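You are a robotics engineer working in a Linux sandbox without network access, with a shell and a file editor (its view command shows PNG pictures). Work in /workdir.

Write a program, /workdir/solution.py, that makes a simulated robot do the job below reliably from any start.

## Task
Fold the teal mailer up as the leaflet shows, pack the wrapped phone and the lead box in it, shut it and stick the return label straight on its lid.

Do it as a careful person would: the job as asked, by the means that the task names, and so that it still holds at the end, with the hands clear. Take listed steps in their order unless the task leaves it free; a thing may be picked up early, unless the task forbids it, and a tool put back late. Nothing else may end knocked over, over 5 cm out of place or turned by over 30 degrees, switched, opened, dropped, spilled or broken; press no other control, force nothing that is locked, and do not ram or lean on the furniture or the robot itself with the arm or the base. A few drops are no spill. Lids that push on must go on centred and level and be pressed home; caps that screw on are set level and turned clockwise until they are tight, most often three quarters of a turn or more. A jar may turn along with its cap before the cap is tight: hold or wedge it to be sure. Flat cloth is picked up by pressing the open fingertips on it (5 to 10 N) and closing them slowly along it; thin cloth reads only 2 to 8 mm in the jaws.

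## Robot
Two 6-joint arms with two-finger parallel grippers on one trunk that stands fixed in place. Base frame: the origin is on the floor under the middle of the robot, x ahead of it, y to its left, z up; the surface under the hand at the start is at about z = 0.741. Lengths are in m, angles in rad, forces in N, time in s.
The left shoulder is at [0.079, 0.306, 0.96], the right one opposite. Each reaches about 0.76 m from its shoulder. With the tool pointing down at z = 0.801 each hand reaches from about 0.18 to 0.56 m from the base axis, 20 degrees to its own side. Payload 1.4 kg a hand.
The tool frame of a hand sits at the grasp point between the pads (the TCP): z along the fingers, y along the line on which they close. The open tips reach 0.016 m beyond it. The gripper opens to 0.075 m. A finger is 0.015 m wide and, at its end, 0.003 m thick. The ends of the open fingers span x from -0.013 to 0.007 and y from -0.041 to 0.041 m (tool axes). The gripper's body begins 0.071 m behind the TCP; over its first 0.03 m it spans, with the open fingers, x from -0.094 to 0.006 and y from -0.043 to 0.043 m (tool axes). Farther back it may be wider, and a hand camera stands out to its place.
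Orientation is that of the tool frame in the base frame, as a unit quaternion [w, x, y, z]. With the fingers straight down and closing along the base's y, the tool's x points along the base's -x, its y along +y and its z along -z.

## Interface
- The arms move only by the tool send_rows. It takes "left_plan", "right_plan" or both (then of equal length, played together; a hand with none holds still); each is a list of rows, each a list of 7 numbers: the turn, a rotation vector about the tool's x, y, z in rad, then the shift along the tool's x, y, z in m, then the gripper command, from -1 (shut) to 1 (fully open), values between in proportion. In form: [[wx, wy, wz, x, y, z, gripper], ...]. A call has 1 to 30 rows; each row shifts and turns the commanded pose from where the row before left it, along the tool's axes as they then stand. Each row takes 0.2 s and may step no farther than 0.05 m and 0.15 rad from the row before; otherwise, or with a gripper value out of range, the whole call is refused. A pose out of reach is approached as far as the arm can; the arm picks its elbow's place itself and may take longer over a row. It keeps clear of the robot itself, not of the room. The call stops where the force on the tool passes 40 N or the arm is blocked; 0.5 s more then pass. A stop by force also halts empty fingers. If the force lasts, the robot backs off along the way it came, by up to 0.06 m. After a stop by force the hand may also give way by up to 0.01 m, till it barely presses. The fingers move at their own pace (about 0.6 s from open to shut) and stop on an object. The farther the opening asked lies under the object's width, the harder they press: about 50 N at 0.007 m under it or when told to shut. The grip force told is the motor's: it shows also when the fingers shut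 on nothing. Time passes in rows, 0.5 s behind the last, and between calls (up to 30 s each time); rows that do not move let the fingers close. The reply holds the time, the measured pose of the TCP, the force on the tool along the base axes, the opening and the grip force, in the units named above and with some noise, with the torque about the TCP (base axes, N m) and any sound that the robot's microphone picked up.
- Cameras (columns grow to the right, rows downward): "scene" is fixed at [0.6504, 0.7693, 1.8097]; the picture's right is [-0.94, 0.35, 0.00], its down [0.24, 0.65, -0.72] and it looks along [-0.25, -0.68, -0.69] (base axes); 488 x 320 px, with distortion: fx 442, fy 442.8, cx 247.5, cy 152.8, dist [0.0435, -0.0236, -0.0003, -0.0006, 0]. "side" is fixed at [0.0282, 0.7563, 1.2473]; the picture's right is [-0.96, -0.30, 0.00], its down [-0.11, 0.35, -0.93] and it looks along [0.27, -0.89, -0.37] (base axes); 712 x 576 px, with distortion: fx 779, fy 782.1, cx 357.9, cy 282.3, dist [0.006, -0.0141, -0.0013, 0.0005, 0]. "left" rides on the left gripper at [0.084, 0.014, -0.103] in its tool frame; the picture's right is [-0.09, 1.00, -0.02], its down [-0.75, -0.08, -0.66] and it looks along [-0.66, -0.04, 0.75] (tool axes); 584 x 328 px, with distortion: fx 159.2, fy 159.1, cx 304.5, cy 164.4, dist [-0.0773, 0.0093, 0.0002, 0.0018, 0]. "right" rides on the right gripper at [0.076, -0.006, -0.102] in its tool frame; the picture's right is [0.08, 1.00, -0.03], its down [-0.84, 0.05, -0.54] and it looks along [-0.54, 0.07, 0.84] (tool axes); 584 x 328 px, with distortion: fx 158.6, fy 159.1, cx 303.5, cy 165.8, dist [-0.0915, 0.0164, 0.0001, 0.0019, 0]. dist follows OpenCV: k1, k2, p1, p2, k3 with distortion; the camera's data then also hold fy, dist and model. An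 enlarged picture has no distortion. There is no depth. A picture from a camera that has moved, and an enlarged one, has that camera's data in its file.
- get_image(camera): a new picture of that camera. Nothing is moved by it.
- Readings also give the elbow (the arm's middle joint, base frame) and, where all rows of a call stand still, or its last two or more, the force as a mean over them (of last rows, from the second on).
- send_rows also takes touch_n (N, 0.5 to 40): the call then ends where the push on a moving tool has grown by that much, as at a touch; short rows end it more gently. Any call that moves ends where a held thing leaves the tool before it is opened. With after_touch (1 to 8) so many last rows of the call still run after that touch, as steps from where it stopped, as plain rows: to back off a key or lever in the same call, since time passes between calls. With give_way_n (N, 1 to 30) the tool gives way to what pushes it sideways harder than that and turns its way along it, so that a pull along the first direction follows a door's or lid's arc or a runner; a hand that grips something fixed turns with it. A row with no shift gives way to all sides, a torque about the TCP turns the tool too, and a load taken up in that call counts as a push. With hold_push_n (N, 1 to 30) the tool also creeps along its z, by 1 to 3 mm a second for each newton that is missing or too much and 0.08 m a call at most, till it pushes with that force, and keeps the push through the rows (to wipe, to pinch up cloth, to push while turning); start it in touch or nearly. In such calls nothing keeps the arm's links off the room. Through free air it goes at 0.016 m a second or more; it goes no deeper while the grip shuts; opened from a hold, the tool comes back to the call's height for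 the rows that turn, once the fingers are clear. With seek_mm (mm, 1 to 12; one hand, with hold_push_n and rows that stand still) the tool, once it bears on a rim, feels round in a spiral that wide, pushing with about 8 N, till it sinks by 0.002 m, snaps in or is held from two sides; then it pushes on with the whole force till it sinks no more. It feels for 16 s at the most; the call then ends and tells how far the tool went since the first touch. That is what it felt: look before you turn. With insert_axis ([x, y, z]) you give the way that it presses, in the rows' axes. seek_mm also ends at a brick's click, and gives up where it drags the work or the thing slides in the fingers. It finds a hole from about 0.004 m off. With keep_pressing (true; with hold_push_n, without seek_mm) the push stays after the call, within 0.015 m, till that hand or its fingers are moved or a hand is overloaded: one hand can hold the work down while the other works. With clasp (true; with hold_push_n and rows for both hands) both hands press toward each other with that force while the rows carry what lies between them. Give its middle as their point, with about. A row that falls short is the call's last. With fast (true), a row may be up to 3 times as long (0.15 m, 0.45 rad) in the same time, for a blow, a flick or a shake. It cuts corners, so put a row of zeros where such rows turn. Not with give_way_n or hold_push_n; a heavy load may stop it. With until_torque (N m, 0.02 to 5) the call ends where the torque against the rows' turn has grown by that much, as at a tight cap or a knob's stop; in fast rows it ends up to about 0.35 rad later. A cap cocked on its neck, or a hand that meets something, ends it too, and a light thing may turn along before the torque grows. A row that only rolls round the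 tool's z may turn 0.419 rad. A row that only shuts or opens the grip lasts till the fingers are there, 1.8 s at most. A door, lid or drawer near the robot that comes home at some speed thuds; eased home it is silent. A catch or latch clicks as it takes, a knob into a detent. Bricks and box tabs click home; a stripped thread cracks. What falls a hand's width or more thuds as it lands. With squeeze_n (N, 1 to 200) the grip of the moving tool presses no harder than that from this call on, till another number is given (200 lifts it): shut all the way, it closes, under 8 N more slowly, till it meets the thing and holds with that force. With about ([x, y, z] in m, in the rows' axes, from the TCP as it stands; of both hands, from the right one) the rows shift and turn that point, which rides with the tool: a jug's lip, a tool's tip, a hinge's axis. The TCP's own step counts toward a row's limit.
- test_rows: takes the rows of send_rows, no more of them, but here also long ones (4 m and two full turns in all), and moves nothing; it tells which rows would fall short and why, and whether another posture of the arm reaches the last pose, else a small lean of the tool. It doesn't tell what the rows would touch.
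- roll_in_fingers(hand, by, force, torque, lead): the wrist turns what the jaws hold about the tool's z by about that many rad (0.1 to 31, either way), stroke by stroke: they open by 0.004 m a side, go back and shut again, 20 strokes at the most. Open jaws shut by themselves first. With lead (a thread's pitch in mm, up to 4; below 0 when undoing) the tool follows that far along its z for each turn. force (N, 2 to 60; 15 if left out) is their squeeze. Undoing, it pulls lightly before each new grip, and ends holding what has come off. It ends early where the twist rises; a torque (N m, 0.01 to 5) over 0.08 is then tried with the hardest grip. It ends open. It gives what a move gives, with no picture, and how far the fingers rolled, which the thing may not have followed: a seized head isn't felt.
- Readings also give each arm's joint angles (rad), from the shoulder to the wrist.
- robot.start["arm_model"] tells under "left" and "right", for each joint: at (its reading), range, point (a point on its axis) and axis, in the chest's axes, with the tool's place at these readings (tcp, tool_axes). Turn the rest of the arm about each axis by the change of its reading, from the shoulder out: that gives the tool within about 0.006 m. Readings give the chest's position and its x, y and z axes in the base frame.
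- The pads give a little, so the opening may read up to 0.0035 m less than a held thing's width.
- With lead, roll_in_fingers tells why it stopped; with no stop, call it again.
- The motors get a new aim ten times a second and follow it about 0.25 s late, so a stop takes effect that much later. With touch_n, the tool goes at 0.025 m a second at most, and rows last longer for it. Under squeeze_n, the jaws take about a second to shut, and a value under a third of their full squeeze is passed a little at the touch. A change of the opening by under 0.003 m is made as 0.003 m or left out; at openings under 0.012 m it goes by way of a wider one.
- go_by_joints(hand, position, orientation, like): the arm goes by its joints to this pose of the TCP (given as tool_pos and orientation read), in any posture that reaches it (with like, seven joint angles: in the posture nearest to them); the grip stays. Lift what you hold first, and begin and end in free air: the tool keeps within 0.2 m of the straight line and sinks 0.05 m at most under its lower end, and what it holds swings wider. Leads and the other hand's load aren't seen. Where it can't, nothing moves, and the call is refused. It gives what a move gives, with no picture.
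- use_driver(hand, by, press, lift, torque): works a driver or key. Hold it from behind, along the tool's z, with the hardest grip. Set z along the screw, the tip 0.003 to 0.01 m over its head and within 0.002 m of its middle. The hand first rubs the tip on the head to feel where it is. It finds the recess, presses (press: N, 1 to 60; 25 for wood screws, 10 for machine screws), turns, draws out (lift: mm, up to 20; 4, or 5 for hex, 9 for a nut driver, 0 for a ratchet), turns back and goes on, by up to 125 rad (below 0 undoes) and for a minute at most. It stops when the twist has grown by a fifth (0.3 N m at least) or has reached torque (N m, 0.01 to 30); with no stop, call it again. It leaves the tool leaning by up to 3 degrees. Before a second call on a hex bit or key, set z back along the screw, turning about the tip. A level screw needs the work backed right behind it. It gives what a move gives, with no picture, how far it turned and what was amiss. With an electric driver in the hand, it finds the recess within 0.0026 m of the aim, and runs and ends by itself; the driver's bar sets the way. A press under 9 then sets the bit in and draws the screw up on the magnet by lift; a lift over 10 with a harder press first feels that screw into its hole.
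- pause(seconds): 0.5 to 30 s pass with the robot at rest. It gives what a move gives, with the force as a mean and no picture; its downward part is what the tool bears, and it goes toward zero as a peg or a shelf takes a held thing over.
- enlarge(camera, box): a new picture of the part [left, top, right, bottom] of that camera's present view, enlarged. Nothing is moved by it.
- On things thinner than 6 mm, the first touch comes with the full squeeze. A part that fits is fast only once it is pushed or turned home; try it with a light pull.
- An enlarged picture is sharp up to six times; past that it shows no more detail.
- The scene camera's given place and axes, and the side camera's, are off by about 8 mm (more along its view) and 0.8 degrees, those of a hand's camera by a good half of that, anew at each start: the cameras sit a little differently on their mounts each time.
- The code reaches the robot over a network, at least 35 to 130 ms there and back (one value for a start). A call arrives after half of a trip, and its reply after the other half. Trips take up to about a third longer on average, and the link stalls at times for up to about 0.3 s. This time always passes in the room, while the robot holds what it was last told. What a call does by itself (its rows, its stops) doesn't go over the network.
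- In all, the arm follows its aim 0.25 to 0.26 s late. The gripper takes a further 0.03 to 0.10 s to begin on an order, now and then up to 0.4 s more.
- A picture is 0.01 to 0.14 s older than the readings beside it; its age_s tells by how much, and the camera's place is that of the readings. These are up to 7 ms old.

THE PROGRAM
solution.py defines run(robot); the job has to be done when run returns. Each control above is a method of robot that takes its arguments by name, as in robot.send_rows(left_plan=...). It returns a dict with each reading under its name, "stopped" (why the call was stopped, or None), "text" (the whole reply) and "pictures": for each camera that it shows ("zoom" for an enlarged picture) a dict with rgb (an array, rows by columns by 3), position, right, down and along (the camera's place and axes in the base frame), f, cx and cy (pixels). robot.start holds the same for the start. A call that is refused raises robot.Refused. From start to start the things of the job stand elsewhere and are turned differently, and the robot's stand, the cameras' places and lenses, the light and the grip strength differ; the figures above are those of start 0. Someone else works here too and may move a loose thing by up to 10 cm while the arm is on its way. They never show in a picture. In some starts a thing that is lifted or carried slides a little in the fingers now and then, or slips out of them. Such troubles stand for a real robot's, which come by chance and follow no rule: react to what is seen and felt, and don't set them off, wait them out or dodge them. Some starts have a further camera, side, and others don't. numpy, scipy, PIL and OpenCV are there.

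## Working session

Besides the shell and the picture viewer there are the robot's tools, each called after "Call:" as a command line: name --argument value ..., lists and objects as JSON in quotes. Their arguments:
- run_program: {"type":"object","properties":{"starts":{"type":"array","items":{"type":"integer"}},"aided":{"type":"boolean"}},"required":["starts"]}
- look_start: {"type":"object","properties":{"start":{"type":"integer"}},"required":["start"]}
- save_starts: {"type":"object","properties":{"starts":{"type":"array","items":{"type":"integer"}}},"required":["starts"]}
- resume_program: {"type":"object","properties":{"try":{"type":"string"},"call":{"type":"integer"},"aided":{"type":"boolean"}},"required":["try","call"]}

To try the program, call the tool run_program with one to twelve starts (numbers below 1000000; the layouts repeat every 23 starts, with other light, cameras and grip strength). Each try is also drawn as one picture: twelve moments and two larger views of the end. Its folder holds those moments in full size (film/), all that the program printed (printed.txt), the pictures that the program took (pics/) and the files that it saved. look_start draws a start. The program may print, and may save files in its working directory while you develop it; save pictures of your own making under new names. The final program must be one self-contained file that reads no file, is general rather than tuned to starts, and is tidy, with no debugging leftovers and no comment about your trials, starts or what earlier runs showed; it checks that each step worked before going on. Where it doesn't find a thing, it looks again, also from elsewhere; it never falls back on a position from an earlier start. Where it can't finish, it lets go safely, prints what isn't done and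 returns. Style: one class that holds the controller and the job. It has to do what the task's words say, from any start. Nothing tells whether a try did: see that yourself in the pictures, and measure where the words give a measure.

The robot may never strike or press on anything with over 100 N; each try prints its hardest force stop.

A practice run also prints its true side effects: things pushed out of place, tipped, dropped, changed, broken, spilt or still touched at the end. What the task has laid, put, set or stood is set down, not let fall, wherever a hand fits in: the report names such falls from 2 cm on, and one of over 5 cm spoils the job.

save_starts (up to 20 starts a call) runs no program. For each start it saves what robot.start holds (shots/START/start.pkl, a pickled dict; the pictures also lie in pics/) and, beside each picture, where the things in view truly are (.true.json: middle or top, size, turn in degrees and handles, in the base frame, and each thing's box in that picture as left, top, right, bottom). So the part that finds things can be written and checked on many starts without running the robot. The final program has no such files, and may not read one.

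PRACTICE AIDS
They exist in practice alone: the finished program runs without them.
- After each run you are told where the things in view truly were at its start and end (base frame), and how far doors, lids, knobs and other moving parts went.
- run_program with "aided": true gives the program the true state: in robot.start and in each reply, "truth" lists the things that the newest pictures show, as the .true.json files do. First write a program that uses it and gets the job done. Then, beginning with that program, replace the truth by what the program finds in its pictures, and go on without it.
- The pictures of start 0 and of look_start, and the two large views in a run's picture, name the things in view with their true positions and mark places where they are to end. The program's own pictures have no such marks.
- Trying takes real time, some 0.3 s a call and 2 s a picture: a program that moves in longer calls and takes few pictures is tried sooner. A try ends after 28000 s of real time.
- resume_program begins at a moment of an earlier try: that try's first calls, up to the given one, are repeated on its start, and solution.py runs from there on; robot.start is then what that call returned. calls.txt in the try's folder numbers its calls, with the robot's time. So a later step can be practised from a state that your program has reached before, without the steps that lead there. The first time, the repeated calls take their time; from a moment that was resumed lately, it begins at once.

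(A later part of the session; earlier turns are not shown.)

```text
truly, parts that move: teal mailer left front ear turns from 90 (shut) to 0 (open) degrees: -0 at the start, -0 to -0 on the way, -0 at the end; teal mailer left outer wall turns from 90 (shut) to 0 (open) degrees: -0 at the start, -0 to -0 on the way, -0 at the end; teal mailer left wall top turns from 90 (shut) to 0 (open) degrees: -0 at the start, -0 to -0 on the way, -0 at the end; teal mailer left inner wall turns from 90 (shut) to 0 (open) degrees: 0 at the start, 0 to 0 on the way, 0 at the end; teal mailer front wall turns from 90 (shut) to 0 (open) degrees: -0 at the start, -0 to -0 on the way, -0 at the end; teal mailer left back ear turns from 90 (shut) to 0 (open) degrees: 0 at the start, 0 to 0 on the way, 0 at the end; teal mailer right front ear turns from 90 (shut) to 0 (open) degrees: -0 at the start, -0 to -0 on the way, -0 at the end; teal mailer right outer wall turns from 90 (shut) to 0 (open) degrees: -0 at the start, -0 to -0 on the way, -0 at the end

start 11: the program ran to its end; ended at 1276 s after 781 calls; force stops 0; side effects: none; picture: runs/096_start11/film.png
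truly, at the start (base frame, m): teal mailer middle [0.351, 0.054, 0.739], turned -125.0 degrees; wrapped phone middle [0.531, 0.224, 0.747], turned -98.0 degrees; teal mailer inside top [0.354, 0.052, 0.74], turned -125.0 degrees; lead box middle [0.294, 0.258, 0.748], turned -169.0 degrees; return label middle [0.525, -0.25, 0.812], turned -115.0 degrees; teal mailer right wall top middle [0.264, -0.07, 0.739], turned to -0.0 degrees (shut 90.0, open 0.0); teal mailer right inner wall middle [0.246, -0.095, 0.739], turned to -0.0 degrees (shut 90.0, open 0.0); teal mailer right outer wall middle [0.282, -0.044, 0.739], turned to -0.0 degrees (shut 90.0, open 0.0); teal mailer right front ear middle [0.218, 0.01, 0.739], turned to -0.0 degrees (shut 90.0, open 0.0); teal mailer right back ear middle [0.354, -0.086, 0.738], turned to 0.0 degrees (shut 90.0, open 0.0); teal mailer left front ear middle [0.347, 0.195, 0.739], turned to -0.0 degrees (shut 90.0, open 0.0); teal mailer left outer wall middle [0.42, 0.153, 0.739], turned to -0.0 degrees (shut 90.0, open 0.0); teal mailer left wall top middle [0.438, 0.178, 0.739], turned to -0.0 degrees (shut 90.0, open 0.0); teal mailer front wall middle [0.281, 0.103, 0.739], turned to -0.0 degrees (shut 90.0, open 0.0); teal mailer back wall middle [0.42, 0.006, 0.738], turned to 0.0 degrees (shut 90.0, open 0.0); teal mailer left inner wall middle [0.455, 0.204, 0.739], turned to -0.0 degrees (shut 90.0, open 0.0)
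truly, at the end (base frame, m): teal mailer middle [0.426, 0.117, 0.738], turned -93.0 degrees; wrapped phone middle [0.428, 0.116, 0.748], turned 88.0 degrees; teal mailer inside top [0.43, 0.117, 0.739], turned -93.0 degrees; lead box middle [0.429, 0.113, 0.767], turned -88.0 degrees; return label middle [0.427, 0.098, 0.796], turned -93.0 degrees; teal mailer right wall top middle [0.421, 0.028, 0.796], turned to 88.8 degrees (shut 90.0, open 0.0); teal mailer left wall top middle [0.431, 0.206, 0.797], turned to 88.1 degrees (shut 90.0, open 0.0); teal mailer left front ear middle [0.4, 0.207, 0.766], turned to 89.5 degrees (shut 90.0, open 0.0); teal mailer right outer wall middle [0.421, 0.026, 0.768], turned to 89.6 degrees (shut 90.0, open 0.0); teal mailer left outer wall middle [0.431, 0.208, 0.768], turned to 89.6 degrees (shut 90.0, open 0.0); teal mailer left lid wing middle [0.43, 0.199, 0.773], turned to 91.7 degrees (shut 90.0, open 0.0); teal mailer left inner wall middle [0.431, 0.203, 0.768], turned to 91.7 degrees (shut 90.0, open 0.0); teal mailer right inner wall middle [0.421, 0.031, 0.768], turned to 91.1 degrees (shut 90.0, open 0.0); teal mailer right lid wing middle [0.421, 0.037, 0.773], turned to 96.0 degrees (shut 90.0, open 0.0); teal mailer right back ear middle [0.452, 0.027, 0.765], turned to 89.5 degrees (shut 90.0, open 0.0); teal mailer left back ear middle [0.462, 0.204, 0.765], turned to 89.5 degrees (shut 90.0, open 0.0)
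truly, parts that move: teal mailer right wall top turns from 90 (shut) to 0 (open) degrees: -0 at the start, -0 to 100.8 on the way, 88.8 at the end; teal mailer right inner wall turns from 90 (shut) to 0 (open) degrees: -0 at the start, -0 to 106.6 on the way, 91.1 at the end; teal mailer right outer wall turns from 90 (shut) to 0 (open) degrees: -0 at the start, -0 to 90.4 on the way, 89.6 at the end; teal mailer right front ear turns from 90 (shut) to 0 (open) degrees: -0 at the start, -26 to 151 on the way, 89.5 at the end; teal mailer right back ear turns from 90 (shut) to 0 (open) degrees: 0 at the start, -7 to 147.6 on the way, 89.5 at the end; teal mailer left front ear turns from 90 (shut) to 0 (open) degrees: -0 at the start, -26 to 154.8 on the way, 89.5 at the end; teal mailer left outer wall turns from 90 (shut) to 0 (open) degrees: -0 at the start, -0 to 90.3 on the way, 89.6 at the end; teal mailer left wall top turns from 90 (shut) to 0 (open) degrees: -0 at the start, -0 to 99.6 on the way, 88.1 at the end

start 15: the program ran to its end; ended at 905 s after 626 calls; force stops 0; side effects: none; picture: runs/096_start15/film.png
truly, at the start (base frame, m): teal mailer middle [0.271, -0.124, 0.732], turned -86.0 degrees; wrapped phone middle [0.458, 0.111, 0.739], turned -6.0 degrees; teal mailer inside top [0.275, -0.124, 0.733], turned -86.0 degrees; lead box middle [0.359, 0.219, 0.741], turned -130.0 degrees; return label middle [0.378, -0.382, 0.806], turned -110.0 degrees; teal mailer right outer wall middle [0.28, -0.244, 0.732], turned to -0.0 degrees (shut 90.0, open 0.0); teal mailer right wall top middle [0.283, -0.275, 0.732], turned to 0.0 degrees (shut 90.0, open 0.0); teal mailer right back ear middle [0.363, -0.23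, 0.732], turned to 0.0 degrees (shut 90.0, open 0.0); teal mailer right inner wall middle [0.285, -0.306, 0.732], turned to 0.0 degrees (shut 90.0, open 0.0); teal mailer left inner wall middle [0.257, 0.058, 0.732], turned to 0.0 degrees (shut 90.0, open 0.0); teal mailer left wall top middle [0.259, 0.027, 0.732], turned to 0.0 degrees (shut 90.0, open 0.0); teal mailer left outer wall middle [0.262, -0.004, 0.732], turned to -0.0 degrees (shut 90.0, open 0.0); teal mailer right front ear middle [0.197, -0.243, 0.732], turned to -0.0 degrees (shut 90.0, open 0.0); teal mailer left back ear middle [0.345, -0.005, 0.732], turned to 0.0 degrees (shut 90.0, open 0.0); label feeder middle [0.414, -0.395, 0.768], turned -110.0 degrees; teal mailer back wall middle [0.356, -0.117, 0.732], turned to -0.0 degrees (shut 90.0, open 0.0)
truly, at the end (base frame, m): teal mailer middle [0.476, 0.06, 0.732], turned -98.0 degrees; wrapped phone middle [0.403, 0.384, 0.739], turned 90.0 degrees; teal mailer inside top [0.48, 0.059, 0.733], turned -98.0 degrees; lead box middle [0.304, 0.387, 0.741], turned -90.0 degrees; return label middle [0.378, -0.382, 0.806], turned -110.0 degrees; teal mailer left inner wall middle [0.49, 0.168, 0.801], turned to 78.5 degrees (shut 90.0, open 0.0); teal mailer left wall top middle [0.493, 0.187, 0.779], turned to 6.6 degrees (shut 90.0, open 0.0); teal mailer right front ear middle [0.431, -0.025, 0.761], turned to 85.8 degrees (shut 90.0, open 0.0); teal mailer right inner wall middle [0.452, -0.121, 0.732], turned to 0.5 degrees (shut 90.0, open 0.0); teal mailer right wall top middle [0.456, -0.09, 0.732], turned to 0.5 degrees (shut 90.0, open 0.0); teal mailer left front ear middle [0.455, 0.152, 0.761], turned to 89.0 degrees (shut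 90.0, open 0.0); teal mailer right lid wing middle [0.531, -0.052, 0.846], turned to -0.8 degrees (shut 90.0, open 0.0); teal mailer right outer wall middle [0.46, -0.059, 0.732], turned to 0.0 degrees (shut 90.0, open 0.0); teal mailer left outer wall middle [0.49, 0.168, 0.755], turned to 51.1 degrees (shut 90.0, open 0.0); teal mailer right back ear middle [0.499, -0.036, 0.762], turned to 81.4 degrees (shut 90.0, open 0.0); teal mailer left lid wing middle [0.559, 0.154, 0.845], turned to -2.5 degrees (shut 90.0, open 0.0)
truly, parts that move: teal mailer right outer wall turns from 90 (shut) to 0 (open) degrees: -0 at the start, -0 to 10.1 on the way, 0 at the end; teal mailer right wall top turns from 90 (shut) to 0 (open) degrees: 0 at the start, 0 to 2.8 on the way, 0.5 at the end; teal mailer right back ear turns from 90 (shut) to 0 (open) degrees: 0 at the start, -7.7 to 144.1 on the way, 81.4 at the end; teal mailer right inner wall turns from 90 (shut) to 0 (open) degrees: 0 at the start, 0 to 2.3 on the way, 0.5 at the end; teal mailer left inner wall turns from 90 (shut) to 0 (open) degrees: 0 at the start, 0 to 132.4 on the way, 78.5 at the end; teal mailer left wall top turns from 90 (shut) to 0 (open) degrees: 0 at the start, -16.8 to 75.8 on the way, 6.6 at the end; teal mailer left outer wall turns from 90 (shut) to 0 (open) degrees: -0 at the start, -0 to 89.9 on the way, 51.1 at the end; teal mailer right front ear turns from 90 (shut) to 0 (open) degrees: -0 at the start, -27.7 to 149.1 on the way, 85.8 at the end

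start 16: the program ran to its end; ended at 1120 s after 709 calls; force stops 0; side effects: none; picture: runs/096_start16/film.png
truly, at the start (base frame, m): teal mailer middle [0.328, -0.124, 0.746], turned -95.0 degrees; wrapped phone middle [0.524, 0.088, 0.753], turned 173.0 degrees; teal mailer inside top [0.332, -0.124, 0.747], turned -95.0 degrees; lead box middle [0.403, 0.163, 0.755], turned -1.0 degrees; return label middle [0.457, -0.393, 0.82], turned -75.0 degrees; teal mailer right wall top middle [0.314, -0.275, 0.746], turned to 0.0 degrees (shut 90.0, open 0.0); teal mailer right outer wall middle [0.317, -0.243, 0.746], turned to -0.0 degrees (shut 90.0, open 0.0); teal mailer right inner wall middle [0.312, -0.305, 0.746], turned to 0.0 degrees (shut 90.0, open 0.0); teal mailer right front ear middle [0.235, -0.229, 0.746], turned to -0.0 degrees (shut 90.0, open 0.0); teal mailer right back ear middle [0.401, -0.244, 0.746], turned to 0.0 degrees (shut 90.0, open 0.0); teal mailer front wall middle [0.244, -0.116, 0.746], turned to 0.0 degrees (shut 90.0, open 0.0); teal mailer back wall middle [0.413, -0.132, 0.746], turned to -0.0 degrees (shut 90.0, open 0.0); teal mailer right lid wing middle [0.489, -0.243, 0.746], turned to 0.0 degrees (shut 90.0, open 0.0); label feeder middle [0.493, -0.383, 0.782], turned -75.0 degrees; blue small plug middle [0.351, -0.472, 0.749], turned 134.0 degrees; teal mailer lid middle [0.497, -0.139, 0.746], turned to -0.0 degrees (shut 90.0, open 0.0)
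truly, at the end (base frame, m): teal mailer middle [0.452, 0.056, 0.745], turned -98.0 degrees; wrapped phone middle [0.449, 0.06, 0.755], turned -98.0 degrees; teal mailer inside top [0.456, 0.056, 0.746], turned -98.0 degrees; lead box middle [0.449, 0.059, 0.774], turned -96.0 degrees; return label middle [0.451, 0.035, 0.803], turned -97.0 degrees; teal mailer left wall top middle [0.464, 0.144, 0.804], turned to 88.2 degrees (shut 90.0, open 0.0); teal mailer right wall top middle [0.44, -0.032, 0.804], turned to 88.0 degrees (shut 90.0, open 0.0); teal mailer left front ear middle [0.432, 0.148, 0.773], turned to 89.5 degrees (shut 90.0, open 0.0); teal mailer right front ear middle [0.409, -0.027, 0.773], turned to 89.5 degrees (shut 90.0, open 0.0); teal mailer left outer wall middle [0.464, 0.146, 0.775], turned to 89.6 degrees (shut 90.0, open 0.0); teal mailer right outer wall middle [0.44, -0.034, 0.775], turned to 89.6 degrees (shut 90.0, open 0.0); teal mailer left lid wing middle [0.463, 0.138, 0.78], turned to 88.8 degrees (shut 90.0, open 0.0); teal mailer right lid wing middle [0.441, -0.026, 0.78], turned to 88.8 degrees (shut 90.0, open 0.0); teal mailer left inner wall middle [0.463, 0.142, 0.775], turned to 91.7 degrees (shut 90.0, open 0.0); teal mailer right inner wall middle [0.441, -0.029, 0.775], turned to 92.0 degrees (shut 90.0, open 0.0); teal mailer left back ear middle [0.495, 0.14, 0.773], turned to 89.5 degrees (shut 90.0, open 0.0)
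truly, parts that move: teal mailer right wall top turns from 90 (shut) to 0 (open) degrees: 0 at the start, 0 to 102 on the way, 88 at the end; teal mailer right outer wall turns from 90 (shut) to 0 (open) degrees: -0 at the start, -0 to 90.4 on the way, 89.6 at the end; teal mailer right inner wall turns from 90 (shut) to 0 (open) degrees: 0 at the start, 0 to 106.7 on the way, 92 at the end; teal mailer right front ear turns from 90 (shut) to 0 (open) degrees: -0 at the start, -23.7 to 148.1 on the way, 89.5 at the end; teal mailer right back ear turns from 90 (shut) to 0 (open) degrees: 0 at the start, -10.6 to 146.6 on the way, 89.5 at the end; teal mailer front wall turns from 90 (shut) to 0 (open) degrees: 0 at the start, 0 to 147.8 on the way, 89.4 at the end; teal mailer back wall turns from 90 (shut) to 0 (open) degrees: -0 at the start, -0 to 151 on the way, 90.8 at the end; teal mailer right lid wing turns from 90 (shut) to 0 (open) degrees: 0 at the start, -2.7 to 155 on the way, 88.8 at the end

start 17: the program ran to its end; ended at 1150 s after 738 calls; force stops 0; side effects: none; picture: runs/096_start17/film.png
truly, at the start (base frame, m): teal mailer middle [0.326, -0.106, 0.735], turned -107.0 degrees; wrapped phone middle [0.552, 0.179, 0.743], turned -81.0 degrees; teal mailer inside top [0.33, -0.107, 0.736], turned -107.0 degrees; lead box middle [0.452, 0.144, 0.744], turned -60.0 degrees; return label middle [0.547, -0.322, 0.809], turned -118.0 degrees; teal mailer right back ear middle [0.373, -0.239, 0.735], turned to 0.0 degrees (shut 90.0, open 0.0); teal mailer right outer wall middle [0.291, -0.221, 0.735], turned to -0.0 degrees (shut 90.0, open 0.0); teal mailer left inner wall middle [0.38, 0.068, 0.735], turned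 to 0.0 degrees (shut 90.0, open 0.0); teal mailer right wall top middle [0.282, -0.251, 0.735], turned to 0.0 degrees (shut 90.0, open 0.0); teal mailer left wall top middle [0.371, 0.038, 0.735], turned to 0.0 degrees (shut 90.0, open 0.0); teal mailer left front ear middle [0.28, 0.026, 0.735], turned to -0.0 degrees (shut 90.0, open 0.0); teal mailer back wall middle [0.408, -0.131, 0.735], turned to -0.0 degrees (shut 90.0, open 0.0); teal mailer right inner wall middle [0.273, -0.28, 0.735], turned to 0.0 degrees (shut 90.0, open 0.0); teal mailer left outer wall middle [0.361, 0.008, 0.735], turned to -0.0 degrees (shut 90.0, open 0.0); teal mailer right lid wing middle [0.459, -0.256, 0.735], turned to 0.0 degrees (shut 90.0, open 0.0); teal mailer right front ear middle [0.213, -0.19, 0.735], turned to -0.0 degrees (shut 90.0, open 0.0)
truly, at the end (base frame, m): teal mailer middle [0.45, 0.085, 0.735], turned -93.0 degrees; wrapped phone middle [0.451, 0.094, 0.745], turned -93.0 degrees; teal mailer inside top [0.454, 0.085, 0.736], turned -93.0 degrees; lead box middle [0.447, 0.091, 0.763], turned 89.0 degrees; return label middle [0.451, 0.066, 0.793], turned -93.0 degrees; teal mailer left wall top middle [0.455, 0.174, 0.793], turned to 88.8 degrees (shut 90.0, open 0.0); teal mailer right wall top middle [0.446, -0.003, 0.793], turned to 88.6 degrees (shut 90.0, open 0.0); teal mailer left front ear middle [0.423, 0.175, 0.763], turned to 89.5 degrees (shut 90.0, open 0.0); teal mailer right front ear middle [0.415, -0.002, 0.763], turned to 89.5 degrees (shut 90.0, open 0.0); teal mailer left outer wall middle [0.455, 0.176, 0.765], turned to 89.6 degrees (shut 90.0, open 0.0); teal mailer left inner wall middle [0.455, 0.172, 0.765], turned to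 91.1 degrees (shut 90.0, open 0.0); teal mailer left lid wing middle [0.454, 0.167, 0.77], turned to 93.0 degrees (shut 90.0, open 0.0); teal mailer right outer wall middle [0.446, -0.005, 0.765], turned to 89.6 degrees (shut 90.0, open 0.0); teal mailer right lid wing middle [0.446, 0.003, 0.77], turned to 89.7 degrees (shut 90.0, open 0.0); teal mailer right inner wall middle [0.446, -0.001, 0.765], turned to 91.3 degrees (shut 90.0, open 0.0); teal mailer left back ear middle [0.486, 0.172, 0.762], turned to 89.5 degrees (shut 90.0, open 0.0)
truly, parts that move: teal mailer right back ear turns from 90 (shut) to 0 (open) degrees: 0 at the start, -7.8 to 146 on the way, 89.5 at the end; teal mailer right outer wall turns from 90 (shut) to 0 (open) degrees: -0 at the start, -0 to 90.4 on the way, 89.6 at the end; teal mailer left inner wall turns from 90 (shut) to 0 (open) degrees: 0 at the start, 0 to 107.6 on the way, 91.1 at the end; teal mailer right wall top turns from 90 (shut) to 0 (open) degrees: 0 at the start, 0 to 101.4 on the way, 88.6 at the end; teal mailer left wall top turns from 90 (shut) to 0 (open) degrees: 0 at the start, 0 to 100.8 on the way, 88.8 at the end; teal mailer left front ear turns from 90 (shut) to 0 (open) degrees: -0 at the start, -18.3 to 150.4 on the way, 89.5 at the end; teal mailer back wall turns from 90 (shut) to 0 (open) degrees: -0 at the start, -0 to 147.7 on the way, 90.7 at the end; teal mailer right inner wall turns from 90 (shut) to 0 (open) degrees: 0 at the start, 0 to 108.3 on the way, 91.3 at the end

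start 18: the program ran to its end; ended at 1128 s after 719 calls; force stops 0; side effects: none; picture: runs/096_start18/film.png
truly, at the start (base frame, m): teal mailer middle [0.338, -0.105, 0.734], turned -84.0 degrees; wrapped phone middle [0.634, 0.13, 0.741], turned 22.0 degrees; teal mailer inside top [0.342, -0.104, 0.735], turned -84.0 degrees; lead box middle [0.483, 0.156, 0.743], turned -136.0 degrees; return label middle [0.488, -0.373, 0.808], turned -86.0 degrees; teal mailer right outer wall middle [0.351, -0.224, 0.734], turned to -0.0 degrees (shut 90.0, open 0.0); teal mailer right wall top middle [0.354, -0.255, 0.734], turned to 0.0 degrees (shut 90.0, open 0.0); teal mailer right front ear middle [0.267, -0.226, 0.734], turned to -0.0 degrees (shut 90.0, open 0.0); teal mailer right inner wall middle [0.358, -0.286, 0.734], turned to 0.0 degrees (shut 90.0, open 0.0); teal mailer right back ear middle [0.433, -0.208, 0.734], turned to 0.0 degrees (shut 90.0, open 0.0); teal mailer front wall middle [0.254, -0.114, 0.734], turned to 0.0 degrees (shut 90.0, open 0.0); teal mailer back wall middle [0.422, -0.095, 0.734], turned to -0.0 degrees (shut 90.0, open 0.0); teal mailer right lid wing middle [0.519, -0.189, 0.734], turned to 0.0 degrees (shut 90.0, open 0.0); teal mailer lid middle [0.506, -0.086, 0.734], turned to -0.0 degrees (shut 90.0, open 0.0); label feeder middle [0.526, -0.37, 0.77], turned -86.0 degrees; teal mailer left outer wall middle [0.324, 0.015, 0.734], turned to -0.0 degrees (shut 90.0, open 0.0)
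truly, at the end (base frame, m): teal mailer middle [0.528, 0.007, 0.734], turned -67.0 degrees; wrapped phone middle [0.527, 0.01, 0.743], turned -73.0 degrees; teal mailer inside top [0.531, 0.008, 0.735], turned -67.0 degrees; lead box middle [0.519, 0.01, 0.762], turned 115.0 degrees; return label middle [0.488, -0.373, 0.808], turned -86.0 degrees; teal mailer right lid wing middle [0.556, -0.068, 0.805], turned to 96.6 degrees (shut 90.0, open 0.0); teal mailer right wall top middle [0.563, -0.075, 0.792], turned to 88.7 degrees (shut 90.0, open 0.0); teal mailer right front ear middle [0.534, -0.087, 0.761], turned to 89.5 degrees (shut 90.0, open 0.0); teal mailer tuck flap middle [0.472, -0.018, 0.846], turned to 49.0 degrees (shut 90.0, open 0.0); teal mailer right outer wall middle [0.564, -0.077, 0.763], turned to 89.6 degrees (shut 90.0, open 0.0); teal mailer right inner wall middle [0.562, -0.073, 0.763], turned to 91.2 degrees (shut 90.0, open 0.0); teal mailer left lid wing middle [0.491, 0.08, 0.805], turned to 91.4 degrees (shut 90.0, open 0.0); teal mailer left wall top middle [0.492, 0.088, 0.792], turned to 87.7 degrees (shut 90.0, open 0.0); teal mailer right back ear middle [0.591, -0.063, 0.761], turned to 89.5 degrees (shut 90.0, open 0.0); teal mailer front wall middle [0.477, -0.016, 0.762], turned to 90.6 degrees (shut 90.0, open 0.0); teal mailer lid middle [0.536, 0.01, 0.822], turned to 55.3 degrees (shut 90.0, open 0.0)
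truly, parts that move: teal mailer right outer wall turns from 90 (shut) to 0 (open) degrees: -0 at the start, -0 to 90.4 on the way, 89.6 at the end; teal mailer right wall top turns from 90 (shut) to 0 (open) degrees: 0 at the start, 0 to 101.5 on the way, 88.7 at the end; teal mailer right front ear turns from 90 (shut) to 0 (open) degrees: -0 at the start, -20.4 to 149.5 on the way, 89.5 at the end; teal mailer right inner wall turns from 90 (shut) to 0 (open) degrees: 0 at the start, 0 to 107.9 on the way, 91.2 at the end; teal mailer right back ear turns from 90 (shut) to 0 (open) degrees: 0 at the start, -7.9 to 148.4 on the way, 89.5 at the end; teal mailer front wall turns from 90 (shut) to 0 (open) degrees: 0 at the start, 0 to 146.7 on the way, 90.6 at the end; teal mailer back wall turns from 90 (shut) to 0 (open) degrees: -0 at the start, -0 to 150.3 on the way, 90.9 at the end; teal mailer right lid wing turns from 90 (shut) to 0 (open) degrees: 0 at the start, -4 to 166.5 on the way, 96.6 at the end

start 22: the program ran to its end; ended at 1234 s after 764 calls; force stops 0; side effects: none; picture: runs/096_start22/film.png
truly, at the start (base frame, m): teal mailer middle [0.314, -0.139, 0.733], turned -79.0 degrees; wrapped phone middle [0.531, 0.098, 0.741], turned -61.0 degrees; teal mailer inside top [0.318, -0.138, 0.734], turned -79.0 degrees; lead box middle [0.305, 0.135, 0.742], turned -44.0 degrees; return label middle [0.489, -0.388, 0.807], turned -98.0 degrees; teal mailer left inner wall middle [0.278, 0.04, 0.733], turned to 0.0 degrees (shut 90.0, open 0.0); teal mailer left wall top middle [0.284, 0.01, 0.733], turned to 0.0 degrees (shut 90.0, open 0.0); teal mailer left outer wall middle [0.291, -0.021, 0.733], turned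 to -0.0 degrees (shut 90.0, open 0.0); teal mailer left front ear middle [0.21, -0.044, 0.733], turned to -0.0 degrees (shut 90.0, open 0.0); teal mailer left back ear middle [0.374, -0.011, 0.733], turned to 0.0 degrees (shut 90.0, open 0.0); teal mailer right outer wall middle [0.338, -0.256, 0.733], turned to -0.0 degrees (shut 90.0, open 0.0); teal mailer right front ear middle [0.255, -0.266, 0.733], turned to -0.0 degrees (shut 90.0, open 0.0); teal mailer right wall top middle [0.344, -0.287, 0.733], turned to 0.0 degrees (shut 90.0, open 0.0); teal mailer right inner wall middle [0.35, -0.317, 0.733], turned to 0.0 degrees (shut 90.0, open 0.0); teal mailer right back ear middle [0.418, -0.233, 0.733], turned to 0.0 degrees (shut 90.0, open 0.0); teal mailer front wall middle [0.231, -0.155, 0.733], turned to 0.0 degrees (shut 90.0, open 0.0)
truly, at the end (base frame, m): teal mailer middle [0.424, 0.05, 0.733], turned -108.0 degrees; wrapped phone middle [0.425, 0.06, 0.742], turned -109.0 degrees; teal mailer inside top [0.428, 0.049, 0.734], turned -108.0 degrees; lead box middle [0.418, 0.062, 0.761], turned 73.0 degrees; return label middle [0.421, 0.029, 0.791], turned -108.0 degrees; teal mailer left wall top middle [0.451, 0.135, 0.791], turned to 88.3 degrees (shut 90.0, open 0.0); teal mailer right wall top middle [0.397, -0.034, 0.791], turned to 88.6 degrees (shut 90.0, open 0.0); teal mailer left front ear middle [0.421, 0.144, 0.761], turned to 89.5 degrees (shut 90.0, open 0.0); teal mailer right front ear middle [0.367, -0.024, 0.761], turned to 89.5 degrees (shut 90.0, open 0.0); teal mailer left outer wall middle [0.452, 0.137, 0.762], turned to 89.6 degrees (shut 90.0, open 0.0); teal mailer right outer wall middle [0.396, -0.036, 0.762],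 turned to 89.6 degrees (shut 90.0, open 0.0); teal mailer left lid wing middle [0.45, 0.129, 0.768], turned to 88.3 degrees (shut 90.0, open 0.0); teal mailer left inner wall middle [0.45, 0.132, 0.763], turned to 91.6 degrees (shut 90.0, open 0.0); teal mailer right lid wing middle [0.399, -0.027, 0.768], turned to 92.3 degrees (shut 90.0, open 0.0); teal mailer right inner wall middle [0.397, -0.032, 0.763], turned to 91.3 degrees (shut 90.0, open 0.0); teal mailer left back ear middle [0.481, 0.125, 0.76], turned to 89.5 degrees (shut 90.0, open 0.0)
truly, parts that move: teal mailer left inner wall turns from 90 (shut) to 0 (open) degrees: 0 at the start, 0 to 105.9 on the way, 91.6 at the end; teal mailer left wall top turns from 90 (shut) to 0 (open) degrees: 0 at the start, 0 to 101.4 on the way, 88.3 at the end; teal mailer left outer wall turns from 90 (shut) to 0 (open) degrees: -0 at the start, -0 to 90.4 on the way, 89.6 at the end; teal mailer left front ear turns from 90 (shut) to 0 (open) degrees: -0 at the start, -26 to 151.9 on the way, 89.5 at the end; teal mailer left back ear turns from 90 (shut) to 0 (open) degrees: 0 at the start, -20.8 to 148.5 on the way, 89.5 at the end; teal mailer right outer wall turns from 90 (shut) to 0 (open) degrees: -0 at the start, -0 to 90.4 on the way, 89.6 at the end; teal mailer right front ear turns from 90 (shut) to 0 (open) degrees: -0 at the start, -26 to 151.7 on the way, 89.5 at the end; teal mailer right wall top turns from 90 (shut) to 0 (open) degrees: 0 at the start, 0 to 103.4 on the way, 88.6 at the end

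start 8: the program ran to its end; ended at 1104 s after 688 calls; force stops 0; side effects: none; picture: runs/096_start8/film.png
truly, at the start (base frame, m): teal mailer middle [0.427, 0.056, 0.742], turned -88.0 degrees; wrapped phone middle [0.575, 0.261, 0.75], turned -164.0 degrees; teal mailer inside top [0.431, 0.057, 0.743], turned -88.0 degrees; lead box middle [0.397, 0.365, 0.751], turned -67.0 degrees; return label middle [0.566, -0.201, 0.816], turned -99.0 degrees; teal mailer left front ear middle [0.34, 0.166, 0.742], turned to -0.0 degrees (shut 90.0, open 0.0); teal mailer left inner wall middle [0.421, 0.238, 0.742], turned to 0.0 degrees (shut 90.0, open 0.0); teal mailer left wall top middle [0.422, 0.208, 0.742], turned to 0.0 degrees (shut 90.0, open 0.0); teal mailer left outer wall middle [0.423, 0.176, 0.742], turned to -0.0 degrees (shut 90.0, open 0.0); teal mailer right front ear middle [0.348, -0.06, 0.742], turned to -0.0 degrees (shut 90.0, open 0.0); teal mailer front wall middle [0.343, 0.053, 0.742], turned to 0.0 degrees (shut 90.0, open 0.0); teal mailer left back ear middle [0.506, 0.172, 0.742], turned to 0.0 degrees (shut 90.0, open 0.0); teal mailer right outer wall middle [0.432, -0.064, 0.742], turned to -0.0 degrees (shut 90.0, open 0.0); teal mailer right wall top middle [0.433, -0.095, 0.742], turned to 0.0 degrees (shut 90.0, open 0.0); teal mailer right inner wall middle [0.434, -0.126, 0.742], turned to 0.0 degrees (shut 90.0, open 0.0); teal mailer back wall middle [0.512, 0.06, 0.742], turned to -0.0 degrees (shut 90.0, open 0.0)
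truly, at the end (base frame, m): teal mailer middle [0.431, 0.114, 0.742], turned -100.0 degrees; wrapped phone middle [0.435, 0.114, 0.752], turned 80.0 degrees; teal mailer inside top [0.434, 0.113, 0.743], turned -100.0 degrees; lead box middle [0.432, 0.12, 0.77], turned 80.0 degrees; return label middle [0.428, 0.098, 0.799], turned -99.0 degrees; teal mailer left wall top middle [0.446, 0.202, 0.8], turned to 88.3 degrees (shut 90.0, open 0.0); teal mailer left front ear middle [0.415, 0.207, 0.77], turned to 89.5 degrees (shut 90.0, open 0.0); teal mailer right wall top middle [0.415, 0.027, 0.8], turned to 88.5 degrees (shut 90.0, open 0.0); teal mailer right front ear middle [0.384, 0.032, 0.77], turned to 89.5 degrees (shut 90.0, open 0.0); teal mailer left outer wall middle [0.446, 0.204, 0.771], turned to 89.6 degrees (shut 90.0, open 0.0); teal mailer left lid wing middle [0.444, 0.195, 0.776], turned to 91.2 degrees (shut 90.0, open 0.0); teal mailer left inner wall middle [0.445, 0.199, 0.772], turned to 91.7 degrees (shut 90.0, open 0.0); teal mailer right outer wall middle [0.415, 0.025, 0.771], turned to 89.6 degrees (shut 90.0, open 0.0); teal mailer right lid wing middle [0.416, 0.033, 0.776], turned to 88.7 degrees (shut 90.0, open 0.0); teal mailer right inner wall middle [0.416, 0.029, 0.772], turned to 91.4 degrees (shut 90.0, open 0.0); teal mailer left back ear middle [0.476, 0.196, 0.769], turned to 89.5 degrees (shut 90.0, open 0.0)
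truly, parts that move: teal mailer left front ear turns from 90 (shut) to 0 (open) degrees: -0 at the start, -14.1 to 146.4 on the way, 89.5 at the end; teal mailer left inner wall turns from 90 (shut) to 0 (open) degrees: 0 at the start, 0 to 102.2 on the way, 91.7 at the end; teal mailer left wall top turns from 90 (shut) to 0 (open) degrees: 0 at the start, 0 to 100.8 on the way, 88.3 at the end; teal mailer left outer wall turns from 90 (shut) to 0 (open) degrees: -0 at the start, -0 to 90.3 on the way, 89.6 at the end; teal mailer right front ear turns from 90 (shut) to 0 (open) degrees: -0 at the start, -14.1 to 145 on the way, 89.5 at the end; teal mailer front wall turns from 90 (shut) to 0 (open) degrees: 0 at the start, 0 to 144.7 on the way, 89.4 at the end; teal mailer left back ear turns from 90 (shut) to 0 (open) degrees: 0 at the start, -17.2 to 150.1 on the way, 89.5 at the end; teal mailer right outer wall turns from 90 (shut) to 0 (open) degrees: -0 at the start, -0 to 90.4 on the way, 89.6 at the end
```

```bash
cd /workdir; for s in 6 18; do dev/S 096_start$s wings zzz . 190; done
```

```text
# 096_start6
[573] look 278 0.65 [447.  89.] -89.7 fw=88 bw=90(91)
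[573] watch 0
[579]  (3,9,0) yaw -0 fw=89 bw=89 l=-5 tf=94
[579] 100 l (11.9,59.7,164.3) miss (-3,2,-0) F (1,0,10) gap 1.4 
[585] look 579 0.67 [455.  88.] -90.5 fw=88 bw=90 l=4 tf=51
[591] look 299 0.70 [455.  88.] -90.3 fw=88 bw=90(91)
[591] watch 0
[596]  (-1,12,-1) yaw -1 fw=89 bw=91 l=84 tf=68
[596] l74 l (18.1,-21.6,70.0) miss (4,-13,-13) F (0,-1,2) gap 40.3 
[600]  (-1,12,-1) yaw -1 fw=91 bw=91 l=88 tf=41
[600] press l (18.1,-13.7,63.9) miss (3,1,6) F (1,-3,13) gap 69.8 
[608] free (-1,12,-1) yaw -1 tf=43
[610] look 371 0.56 [469.  89.] -90.9 fw=88 bw=90 l=56 tf=65(43)
[612] look 86 0.27 [485.  60.] -87.2 err [3. 7.] -0.2 fw=88(91) bw=90(91) tf=65(46)
[612] watch 34
[612] DISTURBED
[621] look 341 0.54 [483.  53.] -86.9 fw=88(91) bw=90 tf=65(46)
[623] look 73 0.31 [505.  26.] -77.3 err [2. 4.] -1.3 fw=88(91) bw=90(91) tf=65(47)
[623] watch 35
[623] DISTURBED
[632] look 236 0.36 [504.  22.] -75.9 fw=88(91) bw=90 tf=65(47)
[634] look 54 0.24 [523. -10.] -70.0 fw=88(91) bw=90(91) tf=65(47)
[634] watch 38
[634] DISTURBED
[643] look 238 0.38 [522. -13.] -69.9 fw=88(91) bw=90 tf=65(47)
[643] FAILED Unfinished('the lid would not stay folded') [('lid', 1814), ('insist', 1751)]
# 096_start18
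[626] look 291 0.67 [435.  78.] -81.4 fw=88 bw=90(90)
[626] watch 5
[634]  (3,-7,0) yaw 0 bw=88 l=-11 tf=96
[634] 100 l (13.1,57.8,164.3) miss (-2,0,-0) F (1,0,9) gap 1.4 
[640] look 523 0.61 [433.  80.] -81.7 err [1. 3.] 1.3 fw=88 bw=90 l=-0 tf=54
[647] look 320 0.74 [432.  79.] -81.9 err [1. 2.] 1.1 fw=88 bw=90(89)
[647] watch 1
[654]  (1,23,0) yaw -1 fw=89 l=85
[654] l74 l (20.3,-19.0,70.2) miss (6,-10,-13) F (-0,0,2) gap 39.2 
[660]  (1,23,0) yaw -1 fw=91 l=88 tf=40
[660] press l (19.2,-17.4,62.3) miss (4,-3,4) F (2,-3,16) gap 70.2 
[668] free (1,23,0) yaw -1 tf=47
[670] look 338 0.50 [459.  86.] -83.1 fw=88 bw=90 l=55 tf=65(47)
[677] look 175 0.52 [455.  84.] -82.6 fw=88(91) bw=90(91) tf=65(53)
[677] watch 3
[682]  (8,18,0) yaw 2 fw=91 bw=91 l=88 tf=50
[682] l74 l (12.4,-9.1,89.1) miss (-3,-0,4) F (3,-4,12) gap 41.0 
[686]  (8,18,0) yaw 2 fw=91 bw=91 l=88 tf=40
[686] press l (18.0,-19.3,62.3) miss (3,-4,5) F (3,-2,18) gap 69.8 
[694] free (8,18,0) yaw 2 tf=46
[696] look 313 0.47 [480.  83.] -80.8 fw=88 bw=90 l=58 tf=65(46)
[698] look 111 0.38 [504.  50.] -73.6 fw=88(91) bw=90(91) tf=65(48)
[698] watch 40
[698] DISTURBED
[707] look 185 0.30 [505.  49.] -73.3 err [4. 3.] 0.7 fw=88(91) bw=90 tf=65(48)
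[709] look 72 0.41 [528.  16.] -66.5 err [2. 5.] 0.5 fw=88(91) bw=90(91) tf=65(49)
[709] watch 41
[709] DISTURBED
[718] look 174 0.28 [529.  15.] -66.2 err [2. 5.] 0.8 fw=88(91) bw=90 tf=65(49)
[718] FAILED Unfinished('the lid would not stay folded') [('lid', 1814), ('insist', 1751)]
```

```bash
cd /workdir; dev/S 096_start7 calibrate zzz . 190 | head -12;  dev/S 096_start15 ears zzz . 170 | grep -v "watch\|^\[[0-9]*\] look.*fw=[0-9()]* bw=[0-9()]*$" | head -32; grep -h "\] watch" runs/096*/out.txt | awk '{print $NF}' | sort -n | uniq -c | tr '\n' ';'
```

```text
# 096_start7
[58] gauge [2.  5.4 1.4]
[58]  [335.  14.] -99.4 
[72] found 1.00 label err (-3.0,1.1,0.2) 0.9 
[93] grasp lead box [  0.    0.  -15.    3.1   0.    0.4] 26.200000000000003
[96] things retu (518,-282) 155 err (1,1) 1 wrap (444,212) 21 err (7,2) 1 lead (192,196) 159 err (13,21) 0
[169] things retu (518,-282) 155 err (1,1) 1 wrap (444,212) 21 err (7,2) 1 lead (182,171) 160 err (3,-4) 1
[225] things retu (518,-282) 155 err (1,1) 1 wrap (444,212) 21 err (7,2) 1 lead (182,171) 164 err (3,-5) 5
[281] things retu (518,-282) 155 err (1,1) 1 wrap (444,212) 21 err (7,2) 1 lead (182,171) 160 err (3,-5) 1
[337] things retu (518,-282) 155 err (1,1) 1 wrap (444,212) 21 err (7,2) 1 lead (183,171) 160 err (4,-4) 1
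[410] things retu (518,-282) 155 err (1,1) 1 wrap (444,212) 21 err (7,2) 1 lead (183,171) 160 err (4,-4) 1
[466] things retu (518,-282) 155 err (1,1) 1 wrap (444,212) 21 err (7,2) 1 lead (183,171) 160 err (4,-5) 1
# 096_start15
[372]  (-0,-1,0) yaw 1 fw=89 bw=92 rbe=90
[372] drawn r (89.1,18.4,28.5) miss (0,-0,-1) F (-1,3,5) gap 1.6 
[394] set 10.0 r (88.2,9.9,11.0) miss (-1,1,1) F (1,-1,1) gap 13.0 fw=87 bw=83 lfe=89 rfe=86 rbe=84
[397] look 276 0.64 [436.  62.] -90.2 fw=86(87) bw=84(83) rfe=81(88)
[404] set 11.4 r (88.0,8.7,11.8) miss (-1,-0,0) F (-1,1,-2) gap 12.5 fw=87 bw=80 lfe=89 rfe=86 rbe=85
[407] look 277 0.65 [435.  66.] -90.2 fw=87(88) bw=82(82) rfe=81(89)
[414] set 13.1 r (87.0,7.3,12.9) miss (-2,-2,-0) F (-0,1,-2) gap 12.6 fw=87 bw=79 lfe=89 rfe=86 rbe=86
[417] look 262 0.61 [436.  71.] -90.9 fw=91(92) bw=83(83) rfe=81(89)
[424] set 13.1 r (85.2,10.0,15.7) miss (-4,1,3) F (1,1,-2) gap 12.6 fw=87 bw=80 lfe=89 rfe=86 rbe=85
[437]  (3,2,0) yaw -1 fw=92 lbe=90 low=90 lwt=74 liw=18 rfe=89
[437] bent l (44.2,-6.5,62.6) miss (-2,2,3) F (1,-0,4) gap 55.8 
[446]  (2,2,0) yaw -1 fw=91 lbe=90 low=90 lwt=73 liw=107 rfe=88
[446] down l (89.4,-8.8,13.8) miss (-2,-7,-4) F (-1,-1,17) gap 6.3 
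[454]  (2,3,0) yaw -1 fw=91 lbe=90 low=90 lwt=73 liw=108 rfe=88
[454] down l (89.6,-11.5,12.4) miss (-1,-9,-6) F (0,-0,22) gap 6.0 
[462]  (2,3,0) yaw -1 fw=91 lbe=90 low=90 lwt=73 liw=108 rfe=88
[462] down l (90.9,-15.7,7.0) miss (-0,-14,-11) F (-1,1,24) gap 5.8 
[476] look 537 0.67 [440.  75.] -93.2 fw=86 bw=84 lwt=31(42) liw=72(64)
[478] look 284 0.70 [441.  74.] -93.3 fw=86(87) bw=84(84) lwt=31(42)
[480] look 230 0.57 [441.  74.] -93.3 fw=86(87) bw=84(84) lwt=31(42) liw=72(64)
[483] set 10.0 r (88.1,9.2,10.5) miss (-1,0,0) F (1,-2,1) gap 13.2 fw=87 bw=83 lwt=42 liw=64 rfe=86 rbe=84
[486] look 242 0.59 [442.  75.] -94.1 fw=86(87) bw=83(83) lwt=31(42) liw=72(64)
[493] set 11.7 r (89.0,7.6,13.4) miss (-0,-1,2) F (-3,2,-2) gap 12.6 fw=87 bw=79 lwt=42 liw=64 rfe=86 rbe=84
[496] look 235 0.58 [443.  76.] -94.0 fw=91(92) bw=86(86) lwt=31(42) liw=72(64) rfe=81(90)
[502] set 10.9 r (91.0,9.6,11.0) miss (2,1,0) F (-1,-0,-2) gap 12.6 fw=87 bw=82 lwt=42 liw=64 rfe=86 rbe=82
[505] look 230 0.56 [445.  73.] -93.8 fw=86(87) bw=83(83) lwt=31(42) liw=72(64) rfe=81(91) rbe=83(91)
[512] set 12.5 r (88.5,10.2,13.3) miss (-1,1,1) F (0,0,-2) gap 12.6 fw=87 bw=82 lwt=42 liw=64 rfe=86 rbe=83
[515] look 241 0.60 [448.  73.] -94.2 fw=91(92) bw=87(88) lwt=31(41) liw=72(64) rfe=81(90)
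[522] set 11.3 r (88.6,10.6,11.6) miss (-0,2,0) F (2,-2,1) gap 12.6 fw=87 bw=83 lwt=41 liw=64 rfe=86 rbe=83
[525] look 235 0.58 [451.  75.] -95.5 fw=87(88) bw=85(85) lwt=31(41) liw=72(64)
[531]  (0,-1,0) yaw 0 fw=92 low=73 lwt=22 liw=94
     23 0;     94 1;     55 2;     17 3;      9 4;      5 5;      3 6;      1 7;      1 10;      1 17;      1 18;      1 21;      1 34;      1 35;      1 38;      1 40;      1 41;
```

```bash
cd /workdir; grep -B1 "l74" runs/096*/out.txt | grep -v '^--' | sed 's/runs.096_start//; s/.out.txt.\[[^]]*\]//; s/ tilt 0//; s/ [fb]w=[0-9]*//g' | paste - - | cut -c1-150; grep -B1 -A1 "watch [12][0-9]" runs/096*/out.txt | sed 's/runs.096_start//; s/.out.txt.//' | cut -c1-150; grep -h "\] end \|hanging\|\] grip" runs/096*/out.txt | cut -c1-150; grep -h -A3 "l74" runs/096*/out.txt | grep -c click
```

```text
11  (2,-1,-1) yaw 0 l=75 tf=114	11 l74 l (15.6,-16.2,77.5) miss (1,-7,-7) rot 1 F (1,-1,5) gap 40.0 
16  (2,1,-1) yaw -0 l=75 tf=119	16 l74 l (16.9,-15.7,78.3) miss (2,-7,-5) rot 2 F (0,1,3) gap 39.0 
17  (2,3,0) yaw -1 l=78 tf=107	17 l74 l (15.1,-15.7,79.2) miss (0,-7,-5) rot 2 F (1,-2,8) gap 40.0 
18  (1,23,0) yaw -1 l=85	18 l74 l (20.3,-19.0,70.2) miss (6,-10,-13) rot 3 F (-0,0,2) gap 39.2 
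18  (8,18,0) yaw 2 l=88 tf=50	18 l74 l (12.4,-9.1,89.1) miss (-3,-0,4) rot 1 F (3,-4,12) gap 41.0 
2  (2,-3,0) yaw 1 l=78 tf=114	2 l74 l (14.8,-16.4,78.3) miss (-0,-8,-6) rot 2 F (1,-1,6) gap 41.3 
22  (1,-0,0) yaw -0 l=76 tf=116	22 l74 l (16.5,-16.9,76.4) miss (2,-8,-7) rot 2 F (1,-2,4) gap 39.2 
6  (-1,12,-1) yaw -1 l=84 tf=68	6 l74 l (18.1,-21.6,70.0) miss (4,-13,-13) rot 4 F (0,-1,2) gap 40.3 
8  (2,0,0) yaw 0 l=74 tf=113	8 l74 l (12.8,-16.1,81.0) miss (-2,-8,-3) rot 2 F (-1,-0,3) gap 40.5 
15[616 t893 c24] look 263 0.67 [476.  57.] -98.0 err [-0.  0.] -0.0 tilt 0 fw=86(87) bw=84(83) low=50(61) lwt=31(12) liw=72(92)
15[616 t893 c24] watch 17
15[616 t893 c24] DISTURBED
--
16[674 t1045 c33] look 98 0.54 [450.  53.] -96.4 err [ 4. -6.] 0.6 tilt 0 fw=88(89) bw=90(91)
16[674 t1045 c33] watch 10
16[677 t1045 c33] hanging 30 0.84 [-1.7 -1. ] -0.9 gap 0.5 label (18,8,97) 1 tilt 37 [0.817, 0.869] lid (3,0,55) 91.0
--
22[500 t810 c21] look 194 0.46 [440.  47.] -96.0 err [-2.  0.] 0.0 tilt 0 fw=89(89) bw=90(89)
22[500 t810 c21] watch 18
22[512 t831 c22] things retu (477,-389) 173 err (-4,-1) 1 wrap (397,381) 91 err (-3,4) -0 lead (302,386) 89 err (-3,5) 1
--
8[462 t726 c22] look 193 0.46 [447. 111.] -100.0 err [0. 2.] -0.0 tilt 0 fw=89(89) bw=90(89)
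8[462 t726 c22] watch 21
8[472 t744 c22] things retu (570,-203) 171 err (-2,2) 0 wrap (448,423) 90 err (-2,2) 0 lead (359,422) 88 err (-2,-1) -1
[726 t1167 c37] grip (0, 90) 10
[749 t1201 c38] hanging 20 0.92 [2.3 0.3] -0.9 gap 0.3 label (19,5,91) -0 tilt 28 [0.81, 0.85] lid (1,-1,55) 91.1
[780 t1274 c39] end 0.80 [-1.3  1.3] 0.2 label (19,2,57) 0 tilt 2 [0.794, 0.798] lid (0,1,55) 91.5
[653 t1011 c32] grip (30, -90) 10
[677 t1045 c33] hanging 30 0.84 [-1.7 -1. ] -0.9 gap 0.5 label (18,8,97) 1 tilt 37 [0.817, 0.869] lid (3,0,55) 91.0
[708 t1117 c35] end 0.80 [ 1.7 -0.6] 1.0 label (24,1,57) -0 tilt 2 [0.801, 0.805] lid (3,0,55) 91.5
[686 t1047 c32] grip (0, 90) 15
[706 t1076 c32] hanging 20 0.79 [-1.3  0.8] 0.7 gap 0.3 label (18,5,87) 1 tilt 28 [0.801, 0.842] lid (3,1,56) 91.5
[737 t1148 c34] end 0.80 [-0.2  1.1] 0.2 label (20,2,58) -0 tilt 2 [0.791, 0.795] lid (1,1,56) 91.5
[635 t1013 c31] grip (-15, 90) 20
[660 t1048 c32] hanging 20 0.84 [-0.6  1.1] -0.1 gap 0.2 label (17,5,93) 0 tilt 28 [0.804, 0.844] lid (1,-1,56) 91.5
[700 t1128 c34] end 0.80 [-3.9  2.1] -0.3 label (17,2,57) -0 tilt 2 [0.786, 0.79] lid (2,-2,56) 91.5
[691 t1108 c32] grip (-15, 90) 25
[718 t1146 c32] hanging 20 0.88 [6.3 5. ] -1.8 gap 0.4 label (23,9,88) -1 tilt 28 [0.801, 0.841] lid (2,-1,56) 91.5
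[762 t1232 c34] end 0.80 [0.9 5. ] 0.1 label (22,3,58) -0 tilt 2 [0.789, 0.793] lid (1,1,57) 91.5
[637 t1001 c34] grip (0, 90) 10
[656 t1031 c34] hanging 20 0.55 [4.3 1.5] -1.1 gap 0.3 label (21,6,94) 0 tilt 27 [0.817, 0.856] lid (3,0,56) 91.5
[687 t1102 c36] end 0.80 [-3.3  0.8] 0.6 label (17,3,57) 1 tilt 2 [0.797, 0.801] lid (0,3,56) 91.5
0
```

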